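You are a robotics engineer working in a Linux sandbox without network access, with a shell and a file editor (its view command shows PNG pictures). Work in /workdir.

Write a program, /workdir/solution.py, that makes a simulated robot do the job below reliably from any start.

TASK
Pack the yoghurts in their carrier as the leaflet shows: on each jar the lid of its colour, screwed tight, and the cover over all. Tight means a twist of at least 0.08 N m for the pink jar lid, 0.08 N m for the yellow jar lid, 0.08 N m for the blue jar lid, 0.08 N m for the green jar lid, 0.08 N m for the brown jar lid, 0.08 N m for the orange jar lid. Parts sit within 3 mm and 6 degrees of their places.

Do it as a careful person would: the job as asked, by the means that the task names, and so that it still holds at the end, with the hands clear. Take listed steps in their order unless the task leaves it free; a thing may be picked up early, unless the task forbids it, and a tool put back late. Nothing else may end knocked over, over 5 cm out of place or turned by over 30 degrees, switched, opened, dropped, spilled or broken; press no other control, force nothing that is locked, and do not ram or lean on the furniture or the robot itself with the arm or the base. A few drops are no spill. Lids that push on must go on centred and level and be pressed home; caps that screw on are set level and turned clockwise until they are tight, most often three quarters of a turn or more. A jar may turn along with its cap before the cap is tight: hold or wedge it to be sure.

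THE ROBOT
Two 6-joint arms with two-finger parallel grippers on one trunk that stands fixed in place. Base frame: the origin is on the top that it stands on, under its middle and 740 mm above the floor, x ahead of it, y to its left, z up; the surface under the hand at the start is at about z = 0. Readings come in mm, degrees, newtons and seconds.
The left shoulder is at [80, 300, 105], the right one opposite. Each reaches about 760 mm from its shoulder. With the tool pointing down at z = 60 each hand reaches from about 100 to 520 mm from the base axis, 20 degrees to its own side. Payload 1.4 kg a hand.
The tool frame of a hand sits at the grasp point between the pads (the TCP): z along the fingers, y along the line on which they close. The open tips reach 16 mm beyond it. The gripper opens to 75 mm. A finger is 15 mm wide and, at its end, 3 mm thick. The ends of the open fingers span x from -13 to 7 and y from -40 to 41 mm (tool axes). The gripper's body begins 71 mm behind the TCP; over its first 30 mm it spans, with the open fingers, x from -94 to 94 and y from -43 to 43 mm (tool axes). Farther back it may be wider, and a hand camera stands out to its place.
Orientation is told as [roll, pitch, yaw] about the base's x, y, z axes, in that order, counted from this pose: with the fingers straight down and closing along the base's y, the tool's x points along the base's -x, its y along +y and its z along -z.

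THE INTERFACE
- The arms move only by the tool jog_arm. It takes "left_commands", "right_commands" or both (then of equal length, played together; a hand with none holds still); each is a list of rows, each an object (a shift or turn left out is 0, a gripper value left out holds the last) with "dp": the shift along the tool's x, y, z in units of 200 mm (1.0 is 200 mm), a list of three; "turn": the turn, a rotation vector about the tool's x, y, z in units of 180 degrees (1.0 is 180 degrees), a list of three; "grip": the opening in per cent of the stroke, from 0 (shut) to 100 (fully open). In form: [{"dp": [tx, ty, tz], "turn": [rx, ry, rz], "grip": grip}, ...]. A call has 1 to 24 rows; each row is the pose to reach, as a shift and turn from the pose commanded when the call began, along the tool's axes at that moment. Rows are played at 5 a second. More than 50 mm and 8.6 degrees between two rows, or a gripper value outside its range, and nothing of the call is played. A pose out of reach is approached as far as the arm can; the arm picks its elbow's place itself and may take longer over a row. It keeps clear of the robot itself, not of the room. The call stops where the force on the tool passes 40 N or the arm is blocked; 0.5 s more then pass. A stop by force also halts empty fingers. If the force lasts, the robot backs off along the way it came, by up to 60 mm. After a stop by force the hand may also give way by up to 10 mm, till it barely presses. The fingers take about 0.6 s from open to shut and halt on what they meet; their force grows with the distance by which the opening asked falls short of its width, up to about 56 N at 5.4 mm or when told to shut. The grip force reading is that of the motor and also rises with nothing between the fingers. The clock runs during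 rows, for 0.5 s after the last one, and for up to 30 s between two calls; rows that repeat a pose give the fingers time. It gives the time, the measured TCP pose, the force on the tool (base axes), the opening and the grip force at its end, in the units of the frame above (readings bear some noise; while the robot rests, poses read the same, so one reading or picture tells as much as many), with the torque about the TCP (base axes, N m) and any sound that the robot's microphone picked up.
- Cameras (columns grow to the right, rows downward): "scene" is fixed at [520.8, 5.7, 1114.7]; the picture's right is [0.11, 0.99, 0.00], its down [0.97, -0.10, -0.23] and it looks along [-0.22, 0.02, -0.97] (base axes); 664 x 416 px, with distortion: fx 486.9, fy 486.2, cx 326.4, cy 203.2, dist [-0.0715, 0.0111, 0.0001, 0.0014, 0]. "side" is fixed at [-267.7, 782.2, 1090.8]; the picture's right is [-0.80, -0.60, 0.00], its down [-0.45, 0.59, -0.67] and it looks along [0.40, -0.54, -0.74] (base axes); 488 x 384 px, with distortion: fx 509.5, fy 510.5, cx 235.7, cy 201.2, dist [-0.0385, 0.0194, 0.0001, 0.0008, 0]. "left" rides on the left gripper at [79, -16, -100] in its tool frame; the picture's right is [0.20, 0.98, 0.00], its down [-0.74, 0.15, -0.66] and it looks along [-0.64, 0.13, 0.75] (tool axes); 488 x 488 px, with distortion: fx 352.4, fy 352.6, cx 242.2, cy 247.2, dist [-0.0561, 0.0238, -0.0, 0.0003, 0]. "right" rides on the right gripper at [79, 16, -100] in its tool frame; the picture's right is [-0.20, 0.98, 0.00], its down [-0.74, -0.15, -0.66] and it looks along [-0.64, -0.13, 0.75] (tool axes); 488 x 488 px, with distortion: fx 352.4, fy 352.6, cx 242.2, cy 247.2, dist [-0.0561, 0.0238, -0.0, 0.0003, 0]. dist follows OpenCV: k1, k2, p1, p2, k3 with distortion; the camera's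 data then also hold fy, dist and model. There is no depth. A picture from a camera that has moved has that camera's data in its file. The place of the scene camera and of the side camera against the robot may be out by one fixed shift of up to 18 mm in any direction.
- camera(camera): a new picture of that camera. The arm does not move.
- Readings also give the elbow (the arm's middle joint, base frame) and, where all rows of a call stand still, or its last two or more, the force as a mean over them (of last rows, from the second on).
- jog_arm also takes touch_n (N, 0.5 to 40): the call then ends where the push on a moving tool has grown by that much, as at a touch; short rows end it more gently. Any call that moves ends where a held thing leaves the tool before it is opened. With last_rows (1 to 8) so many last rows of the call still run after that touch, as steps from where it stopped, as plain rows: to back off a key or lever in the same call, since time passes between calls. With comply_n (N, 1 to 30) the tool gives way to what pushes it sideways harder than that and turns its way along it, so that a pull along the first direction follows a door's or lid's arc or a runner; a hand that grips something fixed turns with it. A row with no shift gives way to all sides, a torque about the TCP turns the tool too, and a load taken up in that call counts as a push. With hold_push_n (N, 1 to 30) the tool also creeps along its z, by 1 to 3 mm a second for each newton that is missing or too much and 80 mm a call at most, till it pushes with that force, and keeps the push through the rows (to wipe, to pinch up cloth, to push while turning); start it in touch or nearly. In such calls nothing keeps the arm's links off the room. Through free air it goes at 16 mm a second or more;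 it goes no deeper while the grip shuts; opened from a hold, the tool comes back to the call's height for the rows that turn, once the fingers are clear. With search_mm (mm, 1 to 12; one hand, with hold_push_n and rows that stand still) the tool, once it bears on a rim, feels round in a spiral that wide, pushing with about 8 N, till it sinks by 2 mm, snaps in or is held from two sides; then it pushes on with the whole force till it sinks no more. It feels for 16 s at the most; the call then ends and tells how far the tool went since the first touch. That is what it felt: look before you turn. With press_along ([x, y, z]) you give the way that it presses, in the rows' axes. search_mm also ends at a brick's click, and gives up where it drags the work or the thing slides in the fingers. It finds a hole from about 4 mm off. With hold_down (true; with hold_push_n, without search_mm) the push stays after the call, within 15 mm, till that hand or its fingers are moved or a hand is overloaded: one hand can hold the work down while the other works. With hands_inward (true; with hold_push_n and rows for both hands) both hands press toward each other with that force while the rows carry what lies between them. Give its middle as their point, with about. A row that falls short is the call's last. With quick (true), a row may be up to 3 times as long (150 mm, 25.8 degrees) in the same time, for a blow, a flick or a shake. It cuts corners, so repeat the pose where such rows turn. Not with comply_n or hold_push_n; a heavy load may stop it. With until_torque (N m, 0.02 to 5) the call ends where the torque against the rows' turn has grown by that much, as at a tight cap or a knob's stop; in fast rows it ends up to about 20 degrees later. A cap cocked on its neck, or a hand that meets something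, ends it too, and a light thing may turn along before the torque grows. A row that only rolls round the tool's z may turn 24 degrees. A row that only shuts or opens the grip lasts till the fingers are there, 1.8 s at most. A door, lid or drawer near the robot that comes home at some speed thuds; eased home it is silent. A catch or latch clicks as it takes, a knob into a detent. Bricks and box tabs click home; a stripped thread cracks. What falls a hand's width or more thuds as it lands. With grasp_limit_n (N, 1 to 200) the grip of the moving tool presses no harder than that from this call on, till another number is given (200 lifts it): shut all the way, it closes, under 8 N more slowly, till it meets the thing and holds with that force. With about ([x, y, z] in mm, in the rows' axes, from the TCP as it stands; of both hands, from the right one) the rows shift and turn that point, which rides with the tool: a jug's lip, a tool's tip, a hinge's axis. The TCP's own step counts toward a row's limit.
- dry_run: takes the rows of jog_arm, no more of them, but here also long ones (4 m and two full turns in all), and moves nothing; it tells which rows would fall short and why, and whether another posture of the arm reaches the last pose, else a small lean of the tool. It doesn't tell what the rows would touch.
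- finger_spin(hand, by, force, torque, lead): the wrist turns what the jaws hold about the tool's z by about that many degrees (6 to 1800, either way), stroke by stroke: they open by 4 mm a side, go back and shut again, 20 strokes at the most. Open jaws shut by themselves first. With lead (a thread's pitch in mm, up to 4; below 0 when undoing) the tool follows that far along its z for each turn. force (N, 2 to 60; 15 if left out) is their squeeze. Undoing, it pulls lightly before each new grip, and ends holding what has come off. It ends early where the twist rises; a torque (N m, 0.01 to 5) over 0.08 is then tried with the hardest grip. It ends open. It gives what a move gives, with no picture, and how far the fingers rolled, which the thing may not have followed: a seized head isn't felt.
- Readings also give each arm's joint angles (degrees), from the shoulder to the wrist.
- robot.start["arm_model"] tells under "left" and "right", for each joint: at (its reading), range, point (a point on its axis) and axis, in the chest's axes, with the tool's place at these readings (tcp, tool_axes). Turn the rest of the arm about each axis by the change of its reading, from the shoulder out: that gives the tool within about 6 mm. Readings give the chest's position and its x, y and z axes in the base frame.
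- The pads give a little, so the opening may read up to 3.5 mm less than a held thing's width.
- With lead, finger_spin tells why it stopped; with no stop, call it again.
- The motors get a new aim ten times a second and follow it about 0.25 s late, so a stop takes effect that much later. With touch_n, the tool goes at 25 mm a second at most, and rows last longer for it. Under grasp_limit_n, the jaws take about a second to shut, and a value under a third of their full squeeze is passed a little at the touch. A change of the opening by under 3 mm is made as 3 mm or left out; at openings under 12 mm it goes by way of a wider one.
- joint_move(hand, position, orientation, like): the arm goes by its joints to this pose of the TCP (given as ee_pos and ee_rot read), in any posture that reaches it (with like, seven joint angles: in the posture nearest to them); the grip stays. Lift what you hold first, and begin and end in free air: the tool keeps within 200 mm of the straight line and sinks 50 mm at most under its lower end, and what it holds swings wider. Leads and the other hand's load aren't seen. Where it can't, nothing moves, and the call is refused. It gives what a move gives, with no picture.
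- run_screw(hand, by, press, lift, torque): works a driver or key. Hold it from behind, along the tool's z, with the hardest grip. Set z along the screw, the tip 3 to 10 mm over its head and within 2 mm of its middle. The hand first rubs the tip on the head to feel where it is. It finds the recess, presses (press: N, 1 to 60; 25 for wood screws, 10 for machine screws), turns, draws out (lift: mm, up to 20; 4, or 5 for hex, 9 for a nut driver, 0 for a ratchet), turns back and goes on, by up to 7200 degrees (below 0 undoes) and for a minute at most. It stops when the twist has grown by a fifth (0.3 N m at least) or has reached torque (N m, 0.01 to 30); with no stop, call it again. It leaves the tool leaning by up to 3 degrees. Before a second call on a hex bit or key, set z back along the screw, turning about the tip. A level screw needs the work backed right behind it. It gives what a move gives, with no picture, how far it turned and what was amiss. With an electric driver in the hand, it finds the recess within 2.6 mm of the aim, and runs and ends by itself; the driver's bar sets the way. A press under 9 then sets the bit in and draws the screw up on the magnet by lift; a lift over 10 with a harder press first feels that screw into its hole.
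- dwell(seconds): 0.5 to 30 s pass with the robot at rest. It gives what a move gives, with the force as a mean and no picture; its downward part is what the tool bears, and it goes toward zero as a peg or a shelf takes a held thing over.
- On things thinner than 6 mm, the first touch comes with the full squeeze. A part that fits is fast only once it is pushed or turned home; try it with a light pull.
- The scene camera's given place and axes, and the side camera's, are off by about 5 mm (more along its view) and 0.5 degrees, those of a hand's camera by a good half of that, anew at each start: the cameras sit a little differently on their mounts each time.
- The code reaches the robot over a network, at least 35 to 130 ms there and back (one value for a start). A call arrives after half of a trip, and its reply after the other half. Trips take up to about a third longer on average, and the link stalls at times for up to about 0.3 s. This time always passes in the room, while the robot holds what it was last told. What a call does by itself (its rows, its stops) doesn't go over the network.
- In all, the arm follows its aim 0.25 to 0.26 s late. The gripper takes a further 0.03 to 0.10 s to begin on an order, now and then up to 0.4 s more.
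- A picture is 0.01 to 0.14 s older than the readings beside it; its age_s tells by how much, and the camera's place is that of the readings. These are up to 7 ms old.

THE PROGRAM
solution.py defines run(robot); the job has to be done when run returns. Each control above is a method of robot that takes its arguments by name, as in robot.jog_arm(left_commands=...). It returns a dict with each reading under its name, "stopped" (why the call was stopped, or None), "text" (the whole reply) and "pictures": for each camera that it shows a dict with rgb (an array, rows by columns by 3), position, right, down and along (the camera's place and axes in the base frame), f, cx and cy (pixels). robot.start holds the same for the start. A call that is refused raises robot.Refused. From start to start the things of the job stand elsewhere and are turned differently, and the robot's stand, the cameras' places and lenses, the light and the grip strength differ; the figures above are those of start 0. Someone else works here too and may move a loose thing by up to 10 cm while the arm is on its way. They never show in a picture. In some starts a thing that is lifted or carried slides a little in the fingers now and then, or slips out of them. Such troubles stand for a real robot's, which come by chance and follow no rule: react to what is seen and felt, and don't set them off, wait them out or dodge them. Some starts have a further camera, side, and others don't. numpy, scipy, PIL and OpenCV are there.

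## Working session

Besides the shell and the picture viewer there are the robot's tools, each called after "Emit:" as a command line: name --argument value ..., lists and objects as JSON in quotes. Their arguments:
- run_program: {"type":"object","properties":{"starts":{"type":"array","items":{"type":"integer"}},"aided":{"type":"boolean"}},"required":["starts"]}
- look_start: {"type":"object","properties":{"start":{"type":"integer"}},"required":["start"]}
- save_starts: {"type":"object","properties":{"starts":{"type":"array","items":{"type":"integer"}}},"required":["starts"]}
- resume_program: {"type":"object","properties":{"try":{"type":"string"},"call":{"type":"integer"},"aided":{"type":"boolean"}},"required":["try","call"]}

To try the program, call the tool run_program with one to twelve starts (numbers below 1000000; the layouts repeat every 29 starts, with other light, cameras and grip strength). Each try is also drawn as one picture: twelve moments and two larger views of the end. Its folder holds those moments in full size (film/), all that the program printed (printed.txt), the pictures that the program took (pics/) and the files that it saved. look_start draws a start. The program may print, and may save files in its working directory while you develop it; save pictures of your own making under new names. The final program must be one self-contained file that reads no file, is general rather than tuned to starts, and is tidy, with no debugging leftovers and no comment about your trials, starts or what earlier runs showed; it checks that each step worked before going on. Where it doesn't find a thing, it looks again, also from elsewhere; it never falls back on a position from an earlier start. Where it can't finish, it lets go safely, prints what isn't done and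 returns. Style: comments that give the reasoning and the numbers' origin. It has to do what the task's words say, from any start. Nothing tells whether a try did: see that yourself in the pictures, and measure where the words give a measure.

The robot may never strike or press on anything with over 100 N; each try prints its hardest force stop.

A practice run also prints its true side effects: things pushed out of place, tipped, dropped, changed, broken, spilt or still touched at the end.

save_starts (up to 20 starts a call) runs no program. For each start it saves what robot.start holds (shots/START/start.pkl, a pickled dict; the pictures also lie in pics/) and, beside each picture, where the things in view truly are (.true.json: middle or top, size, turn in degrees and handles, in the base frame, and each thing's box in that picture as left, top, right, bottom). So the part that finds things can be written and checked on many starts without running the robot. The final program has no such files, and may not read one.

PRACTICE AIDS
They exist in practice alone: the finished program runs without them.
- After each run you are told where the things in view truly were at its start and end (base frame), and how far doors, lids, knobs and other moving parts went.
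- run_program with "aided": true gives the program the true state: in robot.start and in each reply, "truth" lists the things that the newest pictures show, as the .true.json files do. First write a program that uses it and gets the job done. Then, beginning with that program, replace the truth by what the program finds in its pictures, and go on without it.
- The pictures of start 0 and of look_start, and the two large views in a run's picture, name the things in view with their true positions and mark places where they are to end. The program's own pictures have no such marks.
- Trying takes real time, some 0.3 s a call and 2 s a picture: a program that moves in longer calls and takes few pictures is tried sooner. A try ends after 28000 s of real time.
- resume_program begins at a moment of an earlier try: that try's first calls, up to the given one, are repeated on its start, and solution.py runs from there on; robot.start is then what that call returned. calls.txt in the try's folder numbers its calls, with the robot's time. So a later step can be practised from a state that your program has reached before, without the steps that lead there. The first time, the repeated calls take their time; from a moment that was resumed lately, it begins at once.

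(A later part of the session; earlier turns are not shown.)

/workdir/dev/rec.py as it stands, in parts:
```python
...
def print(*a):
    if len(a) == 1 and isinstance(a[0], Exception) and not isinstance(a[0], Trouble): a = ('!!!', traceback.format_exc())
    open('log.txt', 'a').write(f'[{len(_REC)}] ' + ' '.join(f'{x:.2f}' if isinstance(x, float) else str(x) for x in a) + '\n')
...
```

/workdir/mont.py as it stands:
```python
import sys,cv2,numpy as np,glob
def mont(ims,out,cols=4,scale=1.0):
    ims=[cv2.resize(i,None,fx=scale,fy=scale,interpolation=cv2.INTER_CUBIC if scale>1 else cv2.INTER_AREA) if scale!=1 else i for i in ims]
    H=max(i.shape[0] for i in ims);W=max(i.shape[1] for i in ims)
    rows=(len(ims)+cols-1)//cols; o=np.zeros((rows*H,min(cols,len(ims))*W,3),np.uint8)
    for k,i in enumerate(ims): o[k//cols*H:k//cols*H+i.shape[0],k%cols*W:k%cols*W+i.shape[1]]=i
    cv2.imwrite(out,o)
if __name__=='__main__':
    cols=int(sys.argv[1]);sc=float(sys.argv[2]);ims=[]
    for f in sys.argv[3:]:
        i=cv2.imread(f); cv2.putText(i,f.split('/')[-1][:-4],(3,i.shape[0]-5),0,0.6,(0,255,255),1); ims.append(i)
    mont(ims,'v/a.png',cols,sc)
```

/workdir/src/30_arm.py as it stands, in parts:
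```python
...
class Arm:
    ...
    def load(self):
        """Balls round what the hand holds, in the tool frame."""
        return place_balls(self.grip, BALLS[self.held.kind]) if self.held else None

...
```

Emit:
run_program --starts '[109,115,89,90,91,92,98,100,101,106]' --aided true

```text
start 109: the program ran to its end; ended at 1776 s after 897 calls; force stops 0; side effects: none; picture: runs/024_start109/film.png
truly, at the start (base frame, mm): yoghurt carrier middle [362.0, -24.0, 30.0], turned -90.0 degrees; pink yoghurt jar middle [179.0, 328.0, 44.0], turned 49.0 degrees; yellow yoghurt jar middle [499.0, -257.0, 50.0], turned 43.0 degrees; blue yoghurt jar middle [157.0, 175.0, 38.0], turned 129.0 degrees; green yoghurt jar middle [445.0, -408.0, 50.0], turned -2.0 degrees; brown yoghurt jar middle [283.0, 316.0, 50.0], turned -89.0 degrees; orange yoghurt jar middle [582.0, -66.0, 32.0], turned 140.0 degrees; carrier cover middle [450.0, 350.0, 54.0], turned -178.0 degrees; pink jar lid middle [559.0, -335.0, 15.0], turned 1.0 degrees; yellow jar lid middle [270.0, -436.0, 16.0], turned -1.0 degrees; blue jar lid middle [192.0, -318.0, 16.0], turned 71.0 degrees; green jar lid middle [401.0, -231.0, 20.0], turned 75.0 degrees; brown jar lid middle [355.0, -430.0, 18.0], turned -81.0 degrees; orange jar lid middle [219.0, 35.0, 20.0], turned 63.0 degrees; jar board middle [372.0, -24.0, 6.0], turned -90.0 degrees; carton leaflet middle [703.0, -243.0, 133.0], turned -90.0 degrees
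truly, at the end (base frame, mm): yoghurt carrier middle [362.0, -24.0, 30.0], turned -90.0 degrees; pink yoghurt jar middle [401.0, 52.0, 56.0], turned 180.0 degrees; yellow yoghurt jar middle [403.0, -25.0, 56.0], turned 0.0 degrees; blue yoghurt jar middle [401.0, -99.0, 56.0], turned 90.0 degrees; green yoghurt jar middle [323.0, 53.0, 56.0], turned 90.0 degrees; brown yoghurt jar middle [321.0, -24.0, 56.0], turned -90.0 degrees; orange yoghurt jar middle [322.0, -99.0, 56.0], turned -90.0 degrees; carrier cover middle [362.0, -24.0, 82.0], turned 90.0 degrees; pink jar lid middle [401.0, 52.0, 88.0], turned -10.0 degrees; yellow jar lid middle [403.0, -25.0, 88.0], turned 46.0 degrees; blue jar lid middle [401.0, -99.0, 88.0], turned -64.0 degrees; green jar lid middle [323.0, 53.0, 88.0], turned 100.0 degrees; brown jar lid middle [321.0, -24.0, 88.0], turned -4.0 degrees; orange jar lid middle [322.0, -99.0, 88.0], turned -14.0 degrees; jar board middle [372.0, -24.0, 6.0], turned -90.0 degrees

start 115: the program ran to its end; ended at 1224 s after 643 calls; force stops 0; side effects: none; picture: runs/024_start115/film.png
truly, at the start (base frame, mm): yoghurt carrier middle [370.0, 38.0, 30.0], turned -90.0 degrees; pink yoghurt jar middle [274.0, 435.0, 50.0], turned -22.0 degrees; yellow yoghurt jar middle [508.0, -144.0, 50.0], turned -91.0 degrees; blue yoghurt jar middle [179.0, 190.0, 43.0], turned -148.0 degrees; green yoghurt jar middle [548.0, -334.0, 50.0], turned 119.0 degrees; brown yoghurt jar middle [245.0, 342.0, 50.0], turned 77.0 degrees; orange yoghurt jar middle [587.0, -86.0, 41.0], turned -104.0 degrees; carrier cover middle [457.0, 323.0, 56.0], turned 111.0 degrees; pink jar lid middle [379.0, -152.0, 20.0], turned -90.0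 degrees; yellow jar lid middle [307.0, -180.0, 20.0], turned -79.0 degrees; blue jar lid middle [202.0, -200.0, 18.0], turned 42.0 degrees; green jar lid middle [556.0, -228.0, 17.0], turned -21.0 degrees; brown jar lid middle [362.0, -262.0, 20.0], turned 121.0 degrees; orange jar lid middle [195.0, -295.0, 16.0], turned 89.0 degrees; jar board middle [380.0, 38.0, 6.0], turned -90.0 degrees; carton leaflet middle [701.0, -192.0, 133.0], turned -90.0 degrees
truly, at the end (base frame, mm): yoghurt carrier middle [370.0, 38.0, 30.0], turned -90.0 degrees; pink yoghurt jar middle [411.0, 114.0, 56.0], turned 0.0 degrees; yellow yoghurt jar middle [411.0, 38.0, 56.0], turned 0.0 degrees; blue yoghurt jar middle [411.0, -37.0, 56.0], turned 90.0 degrees; green yoghurt jar middle [330.0, 115.0, 56.0], turned -90.0 degrees; brown yoghurt jar middle [329.0, 39.0, 56.0], turned -90.0 degrees; orange yoghurt jar middle [330.0, -37.0, 56.0], turned -90.0 degrees; carrier cover middle [369.0, 38.0, 82.0], turned 90.0 degrees; pink jar lid middle [411.0, 113.0, 88.0], turned -160.0 degrees; yellow jar lid middle [411.0, 38.0, 88.0], turned -96.0 degrees; blue jar lid middle [411.0, -37.0, 88.0], turned -32.0 degrees; green jar lid middle [330.0, 115.0, 88.0], turned -6.0 degrees; brown jar lid middle [329.0, 39.0, 88.0], turned -149.0 degrees; orange jar lid middle [330.0, -37.0, 88.0], turned -54.0 degrees; jar board middle [380.0, 38.0, 6.0], turned -90.0 degrees

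start 89: the program ran to its end; ended at 1281 s after 682 calls; force stops 0; side effects: none; picture: runs/024_start89/film.png
truly, at the start (base frame, mm): yoghurt carrier middle [318.0, 24.0, 30.0], turned -92.0 degrees; pink yoghurt jar middle [231.0, 352.0, 50.0], turned 170.0 degrees; yellow yoghurt jar middle [448.0, -330.0, 50.0], turned -164.0 degrees; blue yoghurt jar middle [157.0, 47.0, 38.0], turned -108.0 degrees; green yoghurt jar middle [587.0, -258.0, 45.0], turned 120.0 degrees; brown yoghurt jar middle [158.0, 292.0, 38.0], turned 69.0 degrees; orange yoghurt jar middle [491.0, -141.0, 50.0], turned 77.0 degrees; carrier cover middle [398.0, 322.0, 56.0], turned 93.0 degrees; pink jar lid middle [559.0, 26.0, 15.0], turned -71.0 degrees; yellow jar lid middle [215.0, -168.0, 20.0], turned -78.0 degrees; blue jar lid middle [223.0, -389.0, 15.0], turned -132.0 degrees; green jar lid middle [509.0, -58.0, 20.0], turned -110.0 degrees; brown jar lid middle [402.0, -170.0, 20.0], turned -54.0 degrees; orange jar lid middle [171.0, -274.0, 8.0], turned -37.0 degrees; jar board middle [372.0, 26.0, 6.0], turned -90.0 degrees; yoghurt leaflet middle [707.0, 253.0, 133.0], turned -90.0 degrees
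truly, at the end (base frame, mm): yoghurt carrier middle [318.0, 24.0, 30.0], turned -92.0 degrees; pink yoghurt jar middle [359.0, 100.0, 56.0], turned -91.0 degrees; yellow yoghurt jar middle [358.0, 24.0, 56.0], turned 179.0 degrees; blue yoghurt jar middle [357.0, -52.0, 56.0], turned -2.0 degrees; green yoghurt jar middle [281.0, 102.0, 56.0], turned 179.0 degrees; brown yoghurt jar middle [278.0, 26.0, 56.0], turned 178.0 degrees; orange yoghurt jar middle [275.0, -52.0, 56.0], turned 88.0 degrees; carrier cover middle [319.0, 25.0, 82.0], turned 88.0 degrees; pink jar lid middle [359.0, 100.0, 88.0], turned -95.0 degrees; yellow jar lid middle [358.0, 24.0, 88.0], turned 172.0 degrees; blue jar lid middle [357.0, -52.0, 88.0], turned -15.0 degrees; green jar lid middle [281.0, 102.0, 88.0], turned -135.0 degrees; brown jar lid middle [278.0, 26.0, 88.0], turned -96.0 degrees; orange jar lid middle [275.0, -52.0, 88.0], turned -15.0 degrees; jar board middle [372.0, 26.0, 6.0], turned -90.0 degrees

start 90: the program ran to its end; ended at 1292 s after 642 calls; force stops 0; side effects: none; picture: runs/024_start90/film.png
truly, at the start (base frame, mm): yoghurt carrier middle [368.0, 30.0, 30.0], turned -92.0 degrees; pink yoghurt jar middle [238.0, 417.0, 50.0], turned -167.0 degrees; yellow yoghurt jar middle [536.0, -195.0, 50.0], turned 180.0 degrees; blue yoghurt jar middle [291.0, 287.0, 50.0], turned -162.0 degrees; green yoghurt jar middle [441.0, -350.0, 50.0], turned -174.0 degrees; brown yoghurt jar middle [225.0, 130.0, 50.0], turned -38.0 degrees; orange yoghurt jar middle [368.0, -268.0, 50.0], turned -84.0 degrees; carrier cover middle [460.0, 298.0, 56.0], turned -92.0 degrees; pink jar lid middle [423.0, -190.0, 20.0], turned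 36.0 degrees; yellow jar lid middle [171.0, -233.0, 8.0], turned -97.0 degrees; blue jar lid middle [287.0, -198.0, 20.0], turned 35.0 degrees; green jar lid middle [552.0, -51.0, 17.0], turned -44.0 degrees; brown jar lid middle [337.0, -387.0, 15.0], turned 134.0 degrees; orange jar lid middle [216.0, -351.0, 20.0], turned 99.0 degrees; jar board middle [378.0, 29.0, 6.0], turned -92.0 degrees; yoghurt leaflet middle [701.0, 244.0, 133.0], turned -90.0 degrees
truly, at the end (base frame, mm): yoghurt carrier middle [368.0, 30.0, 30.0], turned -93.0 degrees; pink yoghurt jar middle [412.0, 105.0, 56.0], turned 178.0 degrees; yellow yoghurt jar middle [409.0, 28.0, 56.0], turned -92.0 degrees; blue yoghurt jar middle [405.0, -47.0, 56.0], turned 178.0 degrees; green yoghurt jar middle [332.0, 108.0, 56.0], turned -92.0 degrees; brown yoghurt jar middle [327.0, 32.0, 56.0], turned -2.0 degrees; orange yoghurt jar middle [325.0, -44.0, 56.0], turned -93.0 degrees; carrier cover middle [368.0, 30.0, 82.0], turned -92.0 degrees; pink jar lid middle [412.0, 105.0, 88.0], turned -31.0 degrees; yellow jar lid middle [409.0, 28.0, 88.0], turned -20.0 degrees; blue jar lid middle [405.0, -47.0, 88.0], turned 69.0 degrees; green jar lid middle [332.0, 108.0, 88.0], turned -116.0 degrees; brown jar lid middle [327.0, 32.0, 88.0], turned -137.0 degrees; orange jar lid middle [325.0, -44.0, 88.0], turned 139.0 degrees; jar board middle [378.0, 29.0, 6.0], turned -93.0 degrees

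start 91: the program ran to its end; ended at 1301 s after 703 calls; force stops 0; side effects: none; picture: runs/024_start91/film.png
truly, at the start (base frame, mm): yoghurt carrier middle [352.0, 42.0, 30.0], turned -90.0 degrees; pink yoghurt jar middle [232.0, 391.0, 50.0], turned -50.0 degrees; yellow yoghurt jar middle [585.0, -163.0, 39.0], turned 163.0 degrees; blue yoghurt jar middle [223.0, 172.0, 50.0], turned 87.0 degrees; green yoghurt jar middle [386.0, -139.0, 50.0], turned -29.0 degrees; brown yoghurt jar middle [195.0, 280.0, 50.0], turned -163.0 degrees; orange yoghurt jar middle [573.0, 152.0, 25.0], turned 54.0 degrees; carrier cover middle [461.0, 290.0, 56.0], turned 176.0 degrees; pink jar lid middle [490.0, -9.0, 20.0], turned 176.0 degrees; yellow jar lid middle [283.0, -368.0, 16.0], turned -6.0 degrees; blue jar lid middle [183.0, -323.0, 18.0], turned 53.0 degrees; green jar lid middle [529.0, -262.0, 20.0], turned -20.0 degrees; brown jar lid middle [355.0, -328.0, 20.0], turned -11.0 degrees; orange jar lid middle [200.0, -92.0, 20.0], turned -22.0 degrees; jar board middle [362.0, 42.0, 6.0], turned -90.0 degrees; yoghurt leaflet middle [702.0, 244.0, 133.0], turned -90.0 degrees
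truly, at the end (base frame, mm): yoghurt carrier middle [350.0, 44.0, 30.0], turned -90.0 degrees; pink yoghurt jar middle [391.0, 119.0, 56.0], turned -90.0 degrees; yellow yoghurt jar middle [390.0, 45.0, 56.0], turned -180.0 degrees; blue yoghurt jar middle [390.0, -32.0, 56.0], turned 0.0 degrees; green yoghurt jar middle [311.0, 121.0, 56.0], turned 0.0 degrees; brown yoghurt jar middle [310.0, 45.0, 56.0], turned -180.0 degrees; orange yoghurt jar middle [311.0, -32.0, 56.0], turned -90.0 degrees; carrier cover middle [349.0, 45.0, 82.0], turned 90.0 degrees; pink jar lid middle [391.0, 119.0, 88.0], turned 171.0 degrees; yellow jar lid middle [390.0, 45.0, 88.0], turned 81.0 degrees; blue jar lid middle [390.0, -32.0, 88.0], turned -132.0 degrees; green jar lid middle [311.0, 121.0, 88.0], turned 43.0 degrees; brown jar lid middle [310.0, 45.0, 88.0], turned -15.0 degrees; orange jar lid middle [311.0, -32.0, 88.0], turned -147.0 degrees; jar board middle [362.0, 42.0, 6.0], turned -90.0 degrees

start 92: the program ran to its end; ended at 1371 s after 728 calls; force stops 0; side effects: none; picture: runs/024_start92/film.png
truly, at the start (base frame, mm): yoghurt carrier middle [335.0, 59.0, 30.0], turned -178.0 degrees; pink yoghurt jar middle [304.0, 339.0, 50.0], turned -80.0 degrees; yellow yoghurt jar middle [505.0, -40.0, 50.0], turned -65.0 degrees; blue yoghurt jar middle [254.0, 457.0, 43.0], turned 159.0 degrees; green yoghurt jar middle [468.0, -284.0, 50.0], turned 167.0 degrees; brown yoghurt jar middle [221.0, 234.0, 50.0], turned 30.0 degrees; orange yoghurt jar middle [563.0, -293.0, 44.0], turned -139.0 degrees; carrier cover middle [442.0, 298.0, 56.0], turned -90.0 degrees; pink jar lid middle [388.0, -88.0, 20.0], turned -46.0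 degrees; yellow jar lid middle [288.0, -110.0, 20.0], turned -99.0 degrees; blue jar lid middle [224.0, -236.0, 20.0], turned 91.0 degrees; green jar lid middle [350.0, -392.0, 15.0], turned 7.0 degrees; brown jar lid middle [372.0, -324.0, 20.0], turned -90.0 degrees; orange jar lid middle [188.0, -156.0, 16.0], turned 100.0 degrees; jar board middle [372.0, 26.0, 6.0], turned -90.0 degrees; yoghurt leaflet middle [707.0, 252.0, 133.0], turned -90.0 degrees
truly, at the end (base frame, mm): yoghurt carrier middle [335.0, 59.0, 30.0], turned -178.0 degrees; pink yoghurt jar middle [259.0, 96.0, 56.0], turned -178.0 degrees; yellow yoghurt jar middle [334.0, 99.0, 56.0], turned 92.0 degrees; blue yoghurt jar middle [410.0, 102.0, 56.0], turned 1.0 degrees; green yoghurt jar middle [260.0, 17.0, 56.0], turned -178.0 degrees; brown yoghurt jar middle [337.0, 20.0, 56.0], turned 2.0 degrees; orange yoghurt jar middle [413.0, 22.0, 56.0], turned 2.0 degrees; carrier cover middle [334.0, 59.0, 82.0], turned -178.0 degrees; pink jar lid middle [259.0, 96.0, 88.0], turned -85.0 degrees; yellow jar lid middle [334.0, 99.0, 88.0], turned -149.0 degrees; blue jar lid middle [410.0, 102.0, 88.0], turned 25.0 degrees; green jar lid middle [260.0, 17.0, 88.0], turned 7.0 degrees; brown jar lid middle [337.0, 20.0, 88.0], turned -89.0 degrees; orange jar lid middle [413.0, 22.0, 88.0], turned 46.0 degrees; jar board middle [372.0, 26.0, 6.0], turned -90.0 degrees

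start 98: the program ran to its end; ended at 1286 s after 670 calls; force stops 0; side effects: none; picture: runs/024_start98/film.png
truly, at the start (base frame, mm): yoghurt carrier middle [362.0, 26.0, 30.0], turned -90.0 degrees; pink yoghurt jar middle [160.0, 118.0, 38.0], turned 178.0 degrees; yellow yoghurt jar middle [451.0, -141.0, 50.0], turned 65.0 degrees; blue yoghurt jar middle [247.0, 236.0, 50.0], turned -22.0 degrees; green yoghurt jar middle [484.0, -411.0, 41.0], turned -63.0 degrees; brown yoghurt jar middle [144.0, 421.0, 25.0], turned -8.0 degrees; orange yoghurt jar middle [372.0, -264.0, 50.0], turned 60.0 degrees; carrier cover middle [447.0, 269.0, 56.0], turned 10.0 degrees; pink jar lid middle [554.0, -21.0, 16.0], turned -8.0 degrees; yellow jar lid middle [157.0, -81.0, 8.0], turned 20.0 degrees; blue jar lid middle [292.0, -145.0, 20.0], turned 23.0 degrees; green jar lid middle [380.0, -372.0, 20.0], turned -13.0 degrees; brown jar lid middle [550.0, -133.0, 17.0], turned 172.0 degrees; orange jar lid middle [221.0, 42.0, 20.0], turned 128.0 degrees; jar board middle [372.0, 26.0, 6.0], turned -90.0 degrees; yoghurt leaflet middle [701.0, 244.0, 133.0], turned -90.0 degrees
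truly, at the end (base frame, mm): yoghurt carrier middle [362.0, 26.0, 30.0], turned -90.0 degrees; pink yoghurt jar middle [403.0, 101.0, 56.0], turned -180.0 degrees; yellow yoghurt jar middle [403.0, 26.0, 56.0], turned 90.0 degrees; blue yoghurt jar middle [403.0, -49.0, 56.0], turned -180.0 degrees; green yoghurt jar middle [321.0, 103.0, 56.0], turned 90.0 degrees; brown yoghurt jar middle [322.0, 27.0, 56.0], turned -90.0 degrees; orange yoghurt jar middle [322.0, -50.0, 56.0], turned 0.0 degrees; carrier cover middle [362.0, 26.0, 82.0], turned -90.0 degrees; pink jar lid middle [403.0, 101.0, 88.0], turned -101.0 degrees; yellow jar lid middle [403.0, 26.0, 88.0], turned 79.0 degrees; blue jar lid middle [403.0, -49.0, 88.0], turned -35.0 degrees; green jar lid middle [321.0, 103.0, 88.0], turned 62.0 degrees; brown jar lid middle [322.0, 27.0, 88.0], turned 173.0 degrees; orange jar lid middle [322.0, -50.0, 88.0], turned -10.0 degrees; jar board middle [372.0, 26.0, 6.0], turned -90.0 degrees

start 100: the program ran to its end; ended at 1506 s after 820 calls; force stops 0; side effects: none; picture: runs/024_start100/film.png
truly, at the start (base frame, mm): yoghurt carrier middle [362.0, 26.0, 30.0], turned -90.0 degrees; pink yoghurt jar middle [136.0, 51.0, 25.0], turned -2.0 degrees; yellow yoghurt jar middle [525.0, -228.0, 50.0], turned -80.0 degrees; blue yoghurt jar middle [238.0, 423.0, 50.0], turned 47.0 degrees; green yoghurt jar middle [484.0, -357.0, 50.0], turned 20.0 degrees; brown yoghurt jar middle [135.0, 165.0, 25.0], turned 72.0 degrees; orange yoghurt jar middle [446.0, -233.0, 50.0], turned 158.0 degrees; carrier cover middle [454.0, 352.0, 56.0], turned -19.0 degrees; pink jar lid middle [516.0, -68.0, 20.0], turned 102.0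 degrees; yellow jar lid middle [209.0, -383.0, 15.0], turned 171.0 degrees; blue jar lid middle [247.0, -183.0, 20.0], turned 89.0 degrees; green jar lid middle [399.0, -323.0, 20.0], turned 82.0 degrees; brown jar lid middle [387.0, -157.0, 20.0], turned -101.0 degrees; orange jar lid middle [164.0, -156.0, 8.0], turned -83.0 degrees; jar board middle [372.0, 26.0, 6.0], turned -90.0 degrees; yoghurt leaflet middle [709.0, 245.0, 133.0], turned -90.0 degrees
truly, at the end (base frame, mm): yoghurt carrier middle [361.0, 26.0, 30.0], turned -90.0 degrees; pink yoghurt jar middle [402.0, 103.0, 56.0], turned -89.0 degrees; yellow yoghurt jar middle [402.0, 27.0, 56.0], turned -90.0 degrees; blue yoghurt jar middle [402.0, -49.0, 56.0], turned 90.0 degrees; green yoghurt jar middle [321.0, 103.0, 56.0], turned 91.0 degrees; brown yoghurt jar middle [322.0, 27.0, 56.0], turned -90.0 degrees; orange yoghurt jar middle [322.0, -49.0, 56.0], turned -90.0 degrees; carrier cover middle [360.0, 27.0, 82.0], turned -90.0 degrees; pink jar lid middle [402.0, 103.0, 88.0], turned 116.0 degrees; yellow jar lid middle [402.0, 27.0, 88.0], turned -85.0 degrees; blue jar lid middle [402.0, -49.0, 88.0], turned 20.0 degrees; green jar lid middle [321.0, 103.0, 88.0], turned 57.0 degrees; brown jar lid middle [322.0, 27.0, 88.0], turned -158.0 degrees; orange jar lid middle [322.0, -49.0, 88.0], turned 123.0 degrees; jar board middle [372.0, 26.0, 6.0], turned -90.0 degrees

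start 101: the program ran to its end; ended at 1267 s after 643 calls; force stops 0; side effects: none; picture: runs/024_start101/film.png
truly, at the start (base frame, mm): yoghurt carrier middle [367.0, 50.0, 30.0], turned -91.0 degrees; pink yoghurt jar middle [219.0, 398.0, 50.0], turned -42.0 degrees; yellow yoghurt jar middle [545.0, 57.0, 50.0], turned -62.0 degrees; blue yoghurt jar middle [178.0, 109.0, 38.0], turned 11.0 degrees; green yoghurt jar middle [495.0, -405.0, 25.0], turned 154.0 degrees; brown yoghurt jar middle [242.0, 215.0, 50.0], turned -69.0 degrees; orange yoghurt jar middle [528.0, -100.0, 50.0], turned 78.0 degrees; carrier cover middle [422.0, 396.0, 56.0], turned 11.0 degrees; pink jar lid middle [361.0, -332.0, 20.0], turned 103.0 degrees; yellow jar lid middle [265.0, -217.0, 20.0], turned -177.0 degrees; blue jar lid middle [210.0, -26.0, 20.0], turned 39.0 degrees; green jar lid middle [440.0, -295.0, 20.0], turned -68.0 degrees; brown jar lid middle [528.0, -252.0, 20.0], turned 97.0 degrees; orange jar lid middle [171.0, -135.0, 8.0], turned -71.0 degrees; jar board middle [377.0, 50.0, 6.0], turned -91.0 degrees; yoghurt leaflet middle [701.0, 244.0, 133.0], turned -90.0 degrees
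truly, at the end (base frame, mm): yoghurt carrier middle [367.0, 50.0, 30.0], turned -91.0 degrees; pink yoghurt jar middle [408.0, 126.0, 56.0], turned 89.0 degrees; yellow yoghurt jar middle [406.0, 50.0, 56.0], turned -1.0 degrees; blue yoghurt jar middle [405.0, -26.0, 56.0], turned -1.0 degrees; green yoghurt jar middle [329.0, 128.0, 56.0], turned -1.0 degrees; brown yoghurt jar middle [326.0, 52.0, 56.0], turned -91.0 degrees; orange yoghurt jar middle [326.0, -26.0, 56.0], turned 89.0 degrees; carrier cover middle [366.0, 49.0, 82.0], turned -91.0 degrees; pink jar lid middle [408.0, 126.0, 88.0], turned 83.0 degrees; yellow jar lid middle [406.0, 50.0, 88.0], turned -129.0 degrees; blue jar lid middle [405.0, -26.0, 88.0], turned 11.0 degrees; green jar lid middle [329.0, 128.0, 88.0], turned -15.0 degrees; brown jar lid middle [326.0, 52.0, 88.0], turned 157.0 degrees; orange jar lid middle [326.0, -26.0, 88.0], turned -85.0 degrees; jar board middle [377.0, 50.0, 6.0], turned -91.0 degrees

start 106: the program ran to its end; ended at 1454 s after 742 calls; force stops 0; side effects: none; picture: runs/024_start106/film.png
truly, at the start (base frame, mm): yoghurt carrier middle [352.0, 24.0, 30.0], turned -91.0 degrees; pink yoghurt jar middle [139.0, 260.0, 25.0], turned 10.0 degrees; yellow yoghurt jar middle [583.0, -315.0, 38.0], turned -92.0 degrees; blue yoghurt jar middle [157.0, -12.0, 42.0], turned 152.0 degrees; green yoghurt jar middle [427.0, -364.0, 50.0], turned -71.0 degrees; brown yoghurt jar middle [271.0, 235.0, 50.0], turned -65.0 degrees; orange yoghurt jar middle [509.0, 8.0, 50.0], turned -139.0 degrees; carrier cover middle [438.0, 294.0, 56.0], turned -91.0 degrees; pink jar lid middle [328.0, -338.0, 20.0], turned 164.0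 degrees; yellow jar lid middle [162.0, -252.0, 14.0], turned 148.0 degrees; blue jar lid middle [215.0, -387.0, 16.0], turned 121.0 degrees; green jar lid middle [478.0, -103.0, 20.0], turned -58.0 degrees; brown jar lid middle [443.0, -241.0, 20.0], turned -50.0 degrees; orange jar lid middle [185.0, 105.0, 17.0], turned -82.0 degrees; yoghurt leaflet middle [692.0, 252.0, 133.0], turned -90.0 degrees; jar board middle [362.0, 24.0, 6.0], turned -91.0 degrees
truly, at the end (base frame, mm): yoghurt carrier middle [352.0, 24.0, 30.0], turned -91.0 degrees; pink yoghurt jar middle [394.0, 100.0, 56.0], turned -92.0 degrees; yellow yoghurt jar middle [392.0, 24.0, 56.0], turned -2.0 degrees; blue yoghurt jar middle [391.0, -52.0, 56.0], turned 89.0 degrees; green yoghurt jar middle [314.0, 102.0, 56.0], turned -2.0 degrees; brown yoghurt jar middle [313.0, 26.0, 56.0], turned 178.0 degrees; orange yoghurt jar middle [311.0, -50.0, 56.0], turned 179.0 degrees; carrier cover middle [353.0, 25.0, 82.0], turned -91.0 degrees; pink jar lid middle [394.0, 100.0, 88.0], turned -110.0 degrees; yellow jar lid middle [392.0, 24.0, 88.0], turned -42.0 degrees; blue jar lid middle [391.0, -52.0, 88.0], turned -160.0 degrees; green jar lid middle [314.0, 102.0, 88.0], turned -73.0 degrees; brown jar lid middle [313.0, 26.0, 88.0], turned -8.0 degrees; orange jar lid middle [311.0, -50.0, 88.0], turned 147.0 degrees; jar board middle [362.0, 24.0, 6.0], turned -91.0 degrees
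```

```bash
cd /workdir; for d in runs/024_*; do echo "=== $d"; cat $d/printed.txt | head -3; grep -v "locate ->\|take \|look_at_work\|sink\|stroke\|pack \|set_down\|^   " $d/log.txt; done
```

```text
=== runs/024_start100
[68] find ['cover', 'pink jar', 'yellow jar']
[68] survey -> 
[109] the pink jar is not where it was
[122] the pink jar is not where it was
[143] track_held -> not seen
[146] track_held -> not seen
[151] track_held -> not seen
[154] track_held -> not seen
[154] the pink jar sticks in its pocket
[158] track_held -> not seen
[163] track_held -> not seen
[166] track_held -> not seen
[166] the pink jar sticks in its pocket
[170] track_held -> not seen
[175] track_held -> not seen
[178] track_held -> not seen
[178] the pink jar sticks in its pocket
[182] track_held -> not seen
[195] the pink jar is not where it was
[210] the pink jar is not where it was
[232] track_held -> not seen
[234] track_held -> not seen
[239] track_held -> not seen
[242] track_held -> not seen
[242] the pink jar sticks in its pocket
[246] track_held -> not seen
[250] track_held -> not seen
[253] track_held -> not seen
[253] the pink jar sticks in its pocket
[257] track_held -> not seen
[261] track_held -> not seen
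[264] track_held -> not seen
[264] the pink jar sticks in its pocket
[269] track_held -> not seen
[282] the pink jar is not where it was
[401] make_room brown jar
[471] the pink jar is not where it was
[491] track_held -> not seen
[493] track_held -> not seen
[498] track_held -> not seen
[504] the pink jar is not seen in its pocket
[821] All is packed.
[821] END real 2084 cpu 222
=== runs/024_start101
[69] find ['cover', 'pink jar', 'yellow jar']
[69] survey -> 
[77] the pink jar is not where it was
[90] the pink jar is not where it was
[109] track_held -> not seen
[111] track_held -> not seen
[115] track_held -> not seen
[121] the pink jar is not seen in its pocket
[498] track_held -> not seen
[542] the orange lid is not where it was
[634] feel_round -> at [5.1 0.1 3.1] tilt 1.6 yaw -0.2 F [0.6, 0.5, -0.1]
[637] feel_round -> at [ 3.3 -0.1  3.4] tilt 1.8 yaw 0.1 F [0.3, 0.5, -1.4]
[644] All is packed.
[644] END real 1769 cpu 163
=== runs/024_start106
[71] find ['cover', 'pink jar', 'yellow jar']
[71] survey -> 
[102] track_held -> not seen
[104] track_held -> not seen
[128] track_held -> not seen
[131] track_held -> not seen
[138] !! left hand out of reach, approached as far as the arm can: row 5 (row 5: the arm would meet the robot's body; short by 8.0 mm and 0.0 degrees)
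[138] the left arm was stopped: a row fell short
[139] !! left hand out of reach, approached as far as the arm can: row 1 (row 1: the arm would meet the robot's body; short by 6.0 mm and 0.0 degrees)
[225] feel_round -> at [ 0.3 -0.7 18.6] tilt 0.1 yaw 0.2 F [0.1, 0.5, -2.1]
[255] feel_round -> at [ 0.4 -0.7 15.5] tilt 0.3 yaw 0.2 F [2.5, 0.2, -1.9]
[314] feel_round -> at [ 1.5 -0.1 18. ] tilt 0.2 yaw 0.0 F [-0.9, 0.4, -1.5]
[415] track_held -> not seen
[417] track_held -> not seen
[665] feel_round -> at [-7.2  3.6 11.3] tilt 2.8 yaw -14.6 F [0.3, 0.0, 3.6]
[665] the orange lid stands on the rim
[720] feel_round -> at [0.3 8.1 3.9] tilt 1.4 yaw 0.1 F [-0.5, -2.5, 1.3]
[723] feel_round -> at [-2.4  7.4  2.5] tilt 1.6 yaw 0.1 F [1.9, -3.9, 0.9]
[724] the cover is not down on the carrier
[743] All is packed.
[743] END real 1886 cpu 163
=== runs/024_start109
[76] find ['cover', 'pink jar', 'yellow jar']
[76] survey -> 
[85] find ['pink jar']
[94] the cover is not where it was
[104] find ['pink jar']
[128] find ['pink jar']
[144] the pink jar is not where it was
[151] find ['pink jar']
[169] find ['pink jar']
[194] track_held -> not seen
[197] track_held -> not seen
[226] feel_round -> at [ 0.4 -0.  28.3] tilt 1.7 yaw 0.3 F [-0.8, 0.2, 1.8]
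[226] the pink jar stands on the rim
[277] feel_round -> at [-5.1  2.4 31.8] tilt 2.3 yaw 0.8 F [2.0, -0.3, 1.8]
[277] the yellow jar stands on the rim
[387] the right hand met something on its way
[455] the pink lid is not where it was
[459] !! stopped stopped in row 8 (right hand): the arm was blocked; the commanded pose is now the measured one
[459] the right arm was stopped: stopped in row 8 (right hand): the arm was blocked; the commanded pose is now the measured one
[462] find ['pink lid']
[515] the pink lid is not in the hand
[623] track_held -> not seen
[626] track_held -> not seen
[732] the brown lid is not where it was
[741] the brown lid is not where it was
[797] the brown lid is not held squarely
[877] the carrier is not where it was
[898] All is packed.
[898] END real 2175 cpu 244
=== runs/024_start115
[70] find ['cover', 'pink jar', 'yellow jar']
[70] survey -> 
[442] the fingers did not shut on the green lid as they should
[520] feel_round -> at [-1.1  0.   3.8] tilt 0.8 yaw 15.4 F [-0.2, 0.1, -0.6]
[562] track_held -> not seen
[644] All is packed.
[644] END real 1604 cpu 153
=== runs/024_start89
[68] find ['cover', 'pink jar', 'yellow jar']
[68] survey -> 
[77] the pink jar is not where it was
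[88] the pink jar is not where it was
[132] !! stopped stopped in row 4 (right hand): the held thing left the tool; the commanded pose is now the measured one
[132] the right arm was stopped: stopped in row 4 (right hand): the held thing left the tool; the commanded pose is now the measured one
[257] the brown jar is not where it was
[269] the brown jar is not where it was
[290] track_held -> not seen
[293] track_held -> not seen
[372] !! left hand out of reach, approached as far as the arm can: row 2 (row 2: the arm would meet the robot's body; short by 6.0 mm and 0.0 degrees)
[372] the left arm was stopped: a row fell short
[683] All is packed.
[683] END real 1760 cpu 178
=== runs/024_start90
[70] find ['cover', 'pink jar', 'yellow jar']
[70] survey -> 
[138] feel_round -> at [-0.9 -0.4 19.9] tilt 0.4 yaw 0.1 F [-1.4, -1.5, -2.1]
[439] the green lid is not where it was
[451] the green lid is not where it was
[643] All is packed.
[643] END real 1688 cpu 165
=== runs/024_start91
[70] find ['cover', 'pink jar', 'yellow jar']
[70] survey -> 
[101] the pink jar sticks in its pocket
[112] the pink jar sticks in its pocket
[124] the pink jar sticks in its pocket
[323] track_held -> not seen
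[325] track_held -> not seen
[337] make_room orange jar
[484] track_held -> not seen
[486] track_held -> not seen
[704] All is packed.
[704] END real 1721 cpu 170
=== runs/024_start92
[72] find ['cover', 'pink jar', 'yellow jar']
[72] survey -> 
[81] the pink jar is not where it was
[92] the pink jar is not where it was
[153] feel_round -> at [ 1.2 -1.3 19.3] tilt 0.2 yaw 0.0 F [-1.1, -2.7, -2.6]
[158] the yellow jar is not seen in its pocket
[375] the yellow lid is not where it was
[383] the yellow lid is not where it was
[621] the orange lid is not where it was
[629] find ['orange lid']
[729] All is packed.
[729] END real 1784 cpu 174
=== runs/024_start98
[73] find ['cover', 'pink jar', 'yellow jar']
[79] survey -> 
[112] find ['yellow jar']
[224] feel_round -> at [ 0.2  0.1 17.4] tilt 0.3 yaw 0.2 F [-1.0, -0.5, -2.5]
[260] make_room brown jar
[296] the brown jar is not seen in its pocket
[406] the yellow lid is not where it was
[554] the brown lid is not where it was
[671] All is packed.
[671] END real 1731 cpu 162
```

View /workdir/runs/024_start92/film.png

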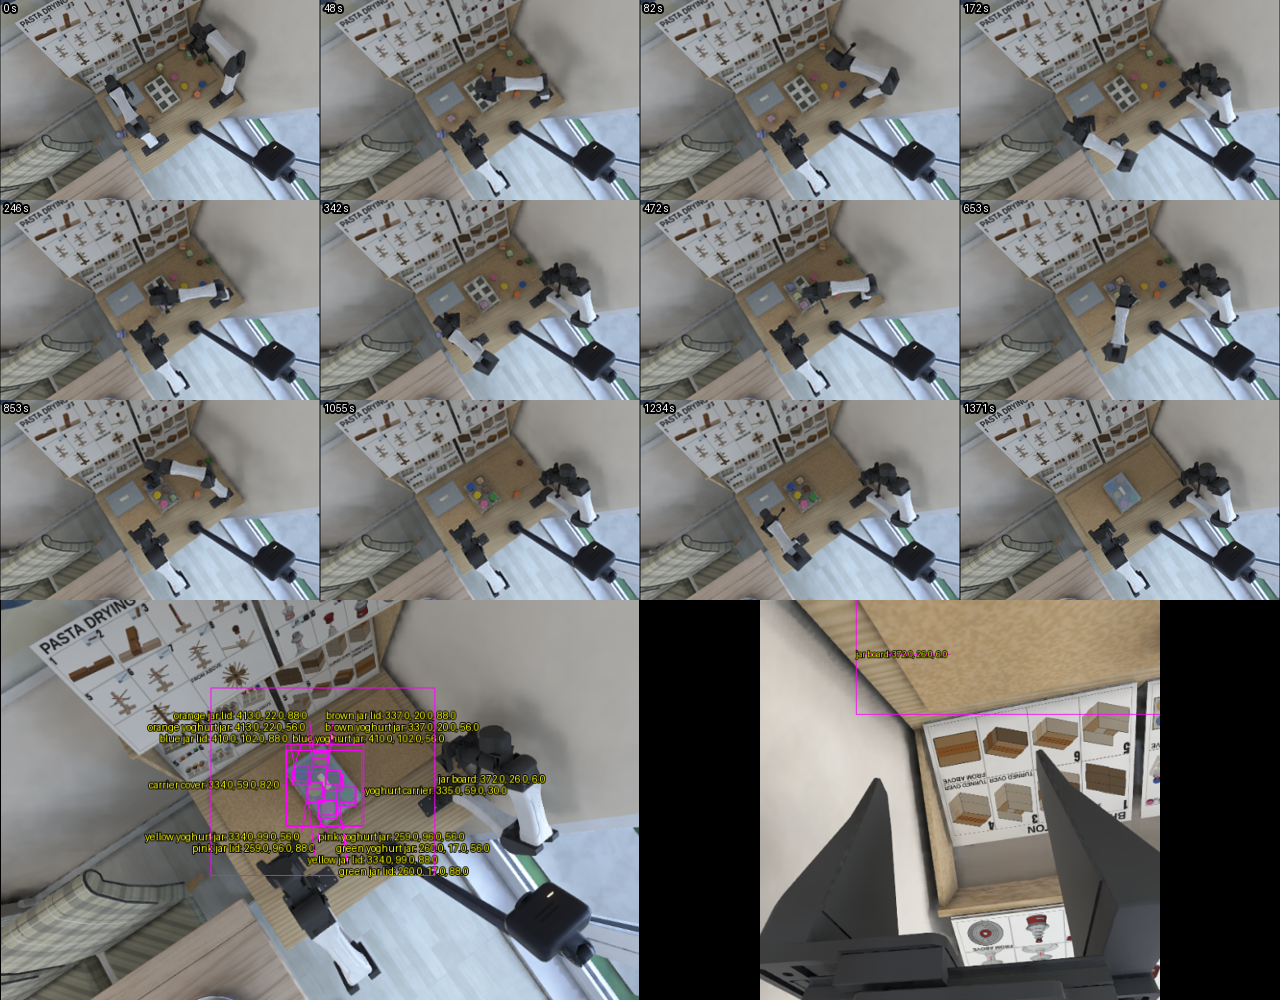

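```bash
cd /workdir && ls shots | tr '\n' ' '; ls shots/5 shots/5/pics; python3 - <<'EOF'
import json,glob
for s in range(29):
    f=glob.glob(f'shots/{s}/pics/*scene.true.json')
    if not f: continue
    d=json.load(open(f[0]))
    L=d if isinstance(d,list) else d.get('things',d)
    c=[t for t in L if t['name']=='yoghurt carrier']
    print(s,[(t['centre'],t['yaw']) for t in c], end=' | ')
print()
print(json.dumps(json.load(open(glob.glob('shots/5/pics/*scene.true.json')[0])))[:2500])
EOF
ls runs | tr '\n' ' '
```

```text
0 1 10 11 12 13 14 15 16 17 18 19 2 20 21 22 23 24 25 26 27 28 29 3 30 31 32 33 34 35 36 37 38 39 4 5 6 7 8 9 shots/5:
pics
start.pkl

shots/5/pics:
000_left.json
000_left.png
000_left.true.json
000_right.json
000_right.png
000_right.true.json
000_scene.json
000_scene.png
000_scene.true.json
000_side.json
000_side.png
000_side.true.json
0 [([362.0, 26.0, 30.0], -90.0)] | 1 [([362.0, 26.0, 30.0], -90.0)] | 2 [([318.0, 24.0, 30.0], -92.0)] | 3 [([368.0, 30.0, 30.0], -92.0)] | 4 [([352.0, 42.0, 30.0], -90.0)] | 5 [([335.0, 59.0, 30.0], -178.0)] | 6 [([347.0, 37.0, 30.0], -86.0)] | 7 [([326.0, 50.0, 30.0], -94.0)] | 8 [([362.0, 26.0, 30.0], -90.0)] | 9 [([488.0, 96.0, 30.0], -95.0)] | 10 [([362.0, 57.0, 30.0], -90.0)] | 11 [([362.0, 26.0, 30.0], -90.0)] | 12 [([362.0, 26.0, 30.0], -90.0)] | 13 [([362.0, 26.0, 30.0], -90.0)] | 14 [([367.0, 50.0, 30.0], -91.0)] | 15 [([364.0, 28.0, 30.0], -90.0)] | 16 [([362.0, 26.0, 30.0], -90.0)] | 17 [([468.0, 102.0, 29.0], -1.0)] | 18 [([362.0, 26.0, 30.0], -90.0)] | 19 [([352.0, 24.0, 30.0], -91.0)] | 20 [([362.0, 26.0, 30.0], -90.0)] | 21 [([368.0, 54.0, 30.0], -90.0)] | 22 [([362.0, -24.0, 30.0], -90.0)] | 23 [([311.0, 36.0, 30.0], 0.0)] | 24 [([362.0, -24.0, 30.0], -90.0)] | 25 [([411.0, 42.0, 30.0], 86.0)] | 26 [([362.0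, 26.0, 30.0], -90.0)] | 27 [([389.0, 69.0, 30.0], 11.0)] | 28 [([370.0, 38.0, 30.0], -90.0)] | 
{"time_s": 0.0, "things": [{"name": "yoghurt carrier", "centre": [335.0, 59.0, 30.0], "size": [236.0, 164.0, 36.0], "yaw": -178.0, "tilt": 0, "foot_top_z": [12.0, 48.0], "box": [306, 152, 386, 237]}, {"name": "pink yoghurt jar", "centre": [304.0, 339.0, 50.0], "size": [50.0, 50.0, 75.0], "yaw": -80.0, "tilt": 0, "foot_top_z": [12.0, 87.0], "box": [264, 228, 273, 236]}, {"name": "yellow yoghurt jar", "centre": [505.0, -40.0, 50.0], "size": [50.0, 50.0, 75.0], "yaw": -65.0, "tilt": 0, "foot_top_z": [12.0, 87.0], "box": [339, 124, 359, 148]}, {"name": "blue yoghurt jar", "centre": [254.0, 457.0, 43.0], "size": [50.0, 50.0, 75.0], "yaw": 159.0, "tilt": 20, "foot_top_z": [-1.0, 87.0], "box": [225, 260, 251, 279]}, {"name": "green yoghurt jar", "centre": [468.0, -284.0, 50.0], "size": [50.0, 50.0, 75.0], "yaw": 167.0, "tilt": 0, "foot_top_z": [12.0, 87.0], "box": [409, 107, 424, 128]}, {"name": "brown yoghurt jar", "centre": [221.0, 234.0, 50.0], "size": [50.0, 50.0, 75.0], "yaw": 30.0, "tilt": 0, "foot_top_z": [12.0, 87.0], "box": [299, 236, 321, 259]}, {"name": "orange yoghurt jar", "centre": [563.0, -293.0, 44.0], "size": [50.0, 50.0, 75.0], "yaw": -139.0, "tilt": 19, "foot_top_z": [-3.0, 91.0], "box": [397, 82, 415, 108]}, {"name": "carrier cover", "centre": [442.0, 298.0, 56.0], "size": [232.0, 160.0, 88.0], "yaw": -90.0, "tilt": 0, "foot_top_z": [12.0, 100.0], "box": [217, 155, 307, 234]}, {"name": "pink jar lid", "centre": [388.0, -88.0, 20.0], "size": [48.0, 48.0, 16.0], "yaw": -46.0, "tilt": 0, "foot_top_z": [12.0, 28.0], "box": [370, 155, 385, 170]}, {"name": "yellow jar lid", "centre": [288.0, -110.0, 20.0], "size": [48.0, 48.0, 16.0], "yaw": -99.0, "tilt": 0, "foot_top_z":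 [12.0, 28.0], "box": [390, 177, 405, 192]}, {"name": "blue jar lid", "centre": [224.0, -236.0, 20.0], "size": [48.0, 48.0, 16.0], "yaw": 91.0, "tilt": 0, "foot_top_z": [12.0, 28.0], "box": [433, 178, 449, 193]}, {"name": "green jar lid", "centre": [350.0, -392.0, 15.0], "size": [48.0, 48.0, 16.0], "yaw": 7.0, "tilt": 17, "foot_top_z": [-1.0, 31.0], "box": [452, 129, 467, 144]}, {"name": "brown jar lid", "centre": [372.0, -324.0, 20.0], "size": [48.0, 48.0, 16.0], "yaw": -90.0, "tilt": 0, "foot_top_z": [12.0, 28.0], "box": [432, 131, 448, 146]}, {"name": "orange jar lid", "centre": [188.0, -156.0, 16.0], "size": [48.0, 48.0, 16.0], "yaw": 100.0, "tilt": 20, "foot_top_z": [-2.0, 33.0], "box": [417, 198, 433, 213]}, {"name": "jar board", "centre": [372.0, 26.0, 6.0], "size": [800.0, 3
003_start0 004_start0 004_start16 005_start16 006_start16 007_start16 008_start16 009_start1 010_start1 011_start15 011_start19 011_start23 012_start11 012_start13 012_start14 012_start17 012_start22 012_start25 012_start27 012_start9 013_start0 013_start12 013_start6 014_start0 014_start1 015_start1 015_start10 015_start11 015_start13 015_start14 015_start2 015_start4 015_start7 015_start8 015_start9 016_start11 016_start14 016_start15 016_start19 016_start2 016_start25 016_start28 016_start4 017_start25 018_start5 019_start11 019_start17 019_start2 019_start23 019_start27 019_start28 019_start3 019_start5 020_start11 021_start16 021_start29 021_start30 021_start35 021_start36 021_start37 021_start38 021_start39 021_start41 022_start42 022_start46 022_start47 022_start49 022_start50 022_start51 022_start52 022_start53 022_start55 022_start65 023_start51 024_start100 024_start101 024_start106 024_start109 024_start115 024_start89 024_start90 024_start91 024_start92 024_start98 
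```

Emit:
look_start --start 25

```text
time: 0.0
left_ee_pos: [395.9, 296.5, 118.1]
left_ee_rot: [-0.3, 1.0, 0.0]
left_ft_force: [-0.1, -0.6, 0.3]
left_wrist_torque: [0.01, 0.0, 0.0]
left_gripper_width: 75.1
left_grasp_force: 0.1
left_joint angles: [0.4, 25.2, 0.0, 75.5, 80.3, 89.7, 0.3]
left_elbow: [191.9, 299.1, 344.0]
right_ee_pos: [397.8, -296.7, 124.5]
right_ee_rot: [0.3, 0.7, 0.0]
right_ft_force: [0.6, 0.6, -0.3]
right_wrist_torque: [0.01, 0.03, 0.01]
right_gripper_width: 75.1
right_grasp_force: 0.0
right_joint angles: [0.4, 25.5, 0.0, 73.6, 81.7, 89.7, 0.4]
right_elbow: [193.0, -299.0, 342.8]
chest position: [0.1, -0.1, 105.1]
chest axes: [[1.0, 0.0, 0.0], [0.0, 1.0, 0.0], [0.0, 0.0, 1.0]]
pictures: runs/025_start25/pics/000_scene.png, runs/025_start25/pics/000_right.png, runs/025_start25/pics/000_left.png, runs/025_start25/pics/000_side.png
```

```bash
cd /workdir && python3 -c "
import cv2
a=cv2.imread('runs/025_start25/pics/000_scene.png'); print(a.shape)
cv2.imwrite('m240.png',cv2.resize(a,None,fx=2,fy=2,interpolation=cv2.INTER_CUBIC))"; ls runs/025_start25 runs/025_start25/pics; cat dl.py
```

```text
(416, 664, 3)
runs/025_start25:
pics

runs/025_start25/pics:
000_left.json
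000_left.png
000_right.json
000_right.png
000_scene.json
000_scene.png
000_side.json
000_side.png
"""offline loader"""
import glob,pickle,sys,time,os
for _f in sorted(glob.glob('/workdir/src/*.py')): exec(compile(open(_f).read(),_f,'exec'))
from mont import mont
np.set_printoptions(precision=2,suppress=True,linewidth=220)
class FakeRobot:
    Refused=Exception
    def __init__(s,start): s.start=start
def load_rec(f):
    out=[]
    with open(f,'rb') as h:
        while True:
            try: e=pickle.load(h)
            except EOFError: return out
            out+=e if isinstance(e,list) else [e]
class Run:
    def __init__(s,d):
        s.dir=d if '/' in d else glob.glob('/workdir/runs/'+d)[0]; s.rec=load_rec(s.dir+'/rec.pkl')
    def at(s,k):
        """packer as it stood when call k was made (readings after it); .view if it was a picture"""
        p=Packer(FakeRobot(s.rec[0]['reply'])); p.truth={}
        for e in s.rec[:k+1]:
            if 'reply' in e:
                p.link.readings.update(e['reply'])
                for t in e['reply'].get('truth') or []: p.truth[t['name']]=t
        st=s.rec[k]['state']; p.by={t.name:t for t in p.room.things}
        for a in p.arms:
            a.__dict__.update(st['arms'][a.name]); a.held=a.held and p.by[a.held]
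        for n,v in st['things'].items(): t=p.by[n]; t.at,t.seat,t.doubted,t.doubts=v
        p.room.board,w,p.room.leaflets=st["room"]; p.room.right_edge=w[1,3]+14 if np.ndim(w) else w
        p.view=s.view(k,p); return p
    def view(s,k,p):
        for c,q in s.rec[k].get('pics',{}).items():
            for a in p.arms:
                if a.name==c:
                    w=[e['reply'][c+'_gripper_width'] for e in s.rec[:k+1] if c+'_gripper_width' in e.get('reply',{})][-1]
                    v=View(a,dict(q,rgb=cv2.imdecode(q['rgb'],1)),[x for o in p.arms for x in (o.trunk(o.q) if o is a else o.prisms(o.q))]); v.opening=w; v.k=k; return v
    def shots(s,tag=''): return [k for k,e in enumerate(s.rec) if e['control']=='camera' and tag in e.get('tag','')]
def bgr(v): return np.ascontiguousarray(v.rgb[...,::-1])
def dots(im,uv,c=(0,0,255),s=1,r=1):
    for p in np.reshape(uv,(-1,2)):
        if np.isfinite(p).all() and abs(p).max()<5000: cv2.circle(im,tuple(int(x) for x in np.round(((p+.5)*s-.5)*16)),int(16*r),c,-1,cv2.LINE_AA,4)
    return im
def big(im,s): return cv2.resize(im,None,fx=s,fy=s,interpolation=cv2.INTER_CUBIC)
def draw(p,v,s=1,held=True):
    im=big(bgr(v),s)
    for t in p.room.things:
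        at=t.at
        for a in p.arms:
            if a.held is t and held: at=a.tool@a.grip
        if at is None: continue
        for e in (carrier_outline if t.kind=='carrier' else outline_of(t))(at,v):
            if len(e.points): dots(im,v.project(carry(at,e.points)),(0,0,255) if t.kind!='carrier' else (255,0,0),s,.8)
    cv2.putText(im,str(v.k),(3,18),0,.6,(0,255,255),2); return im
```

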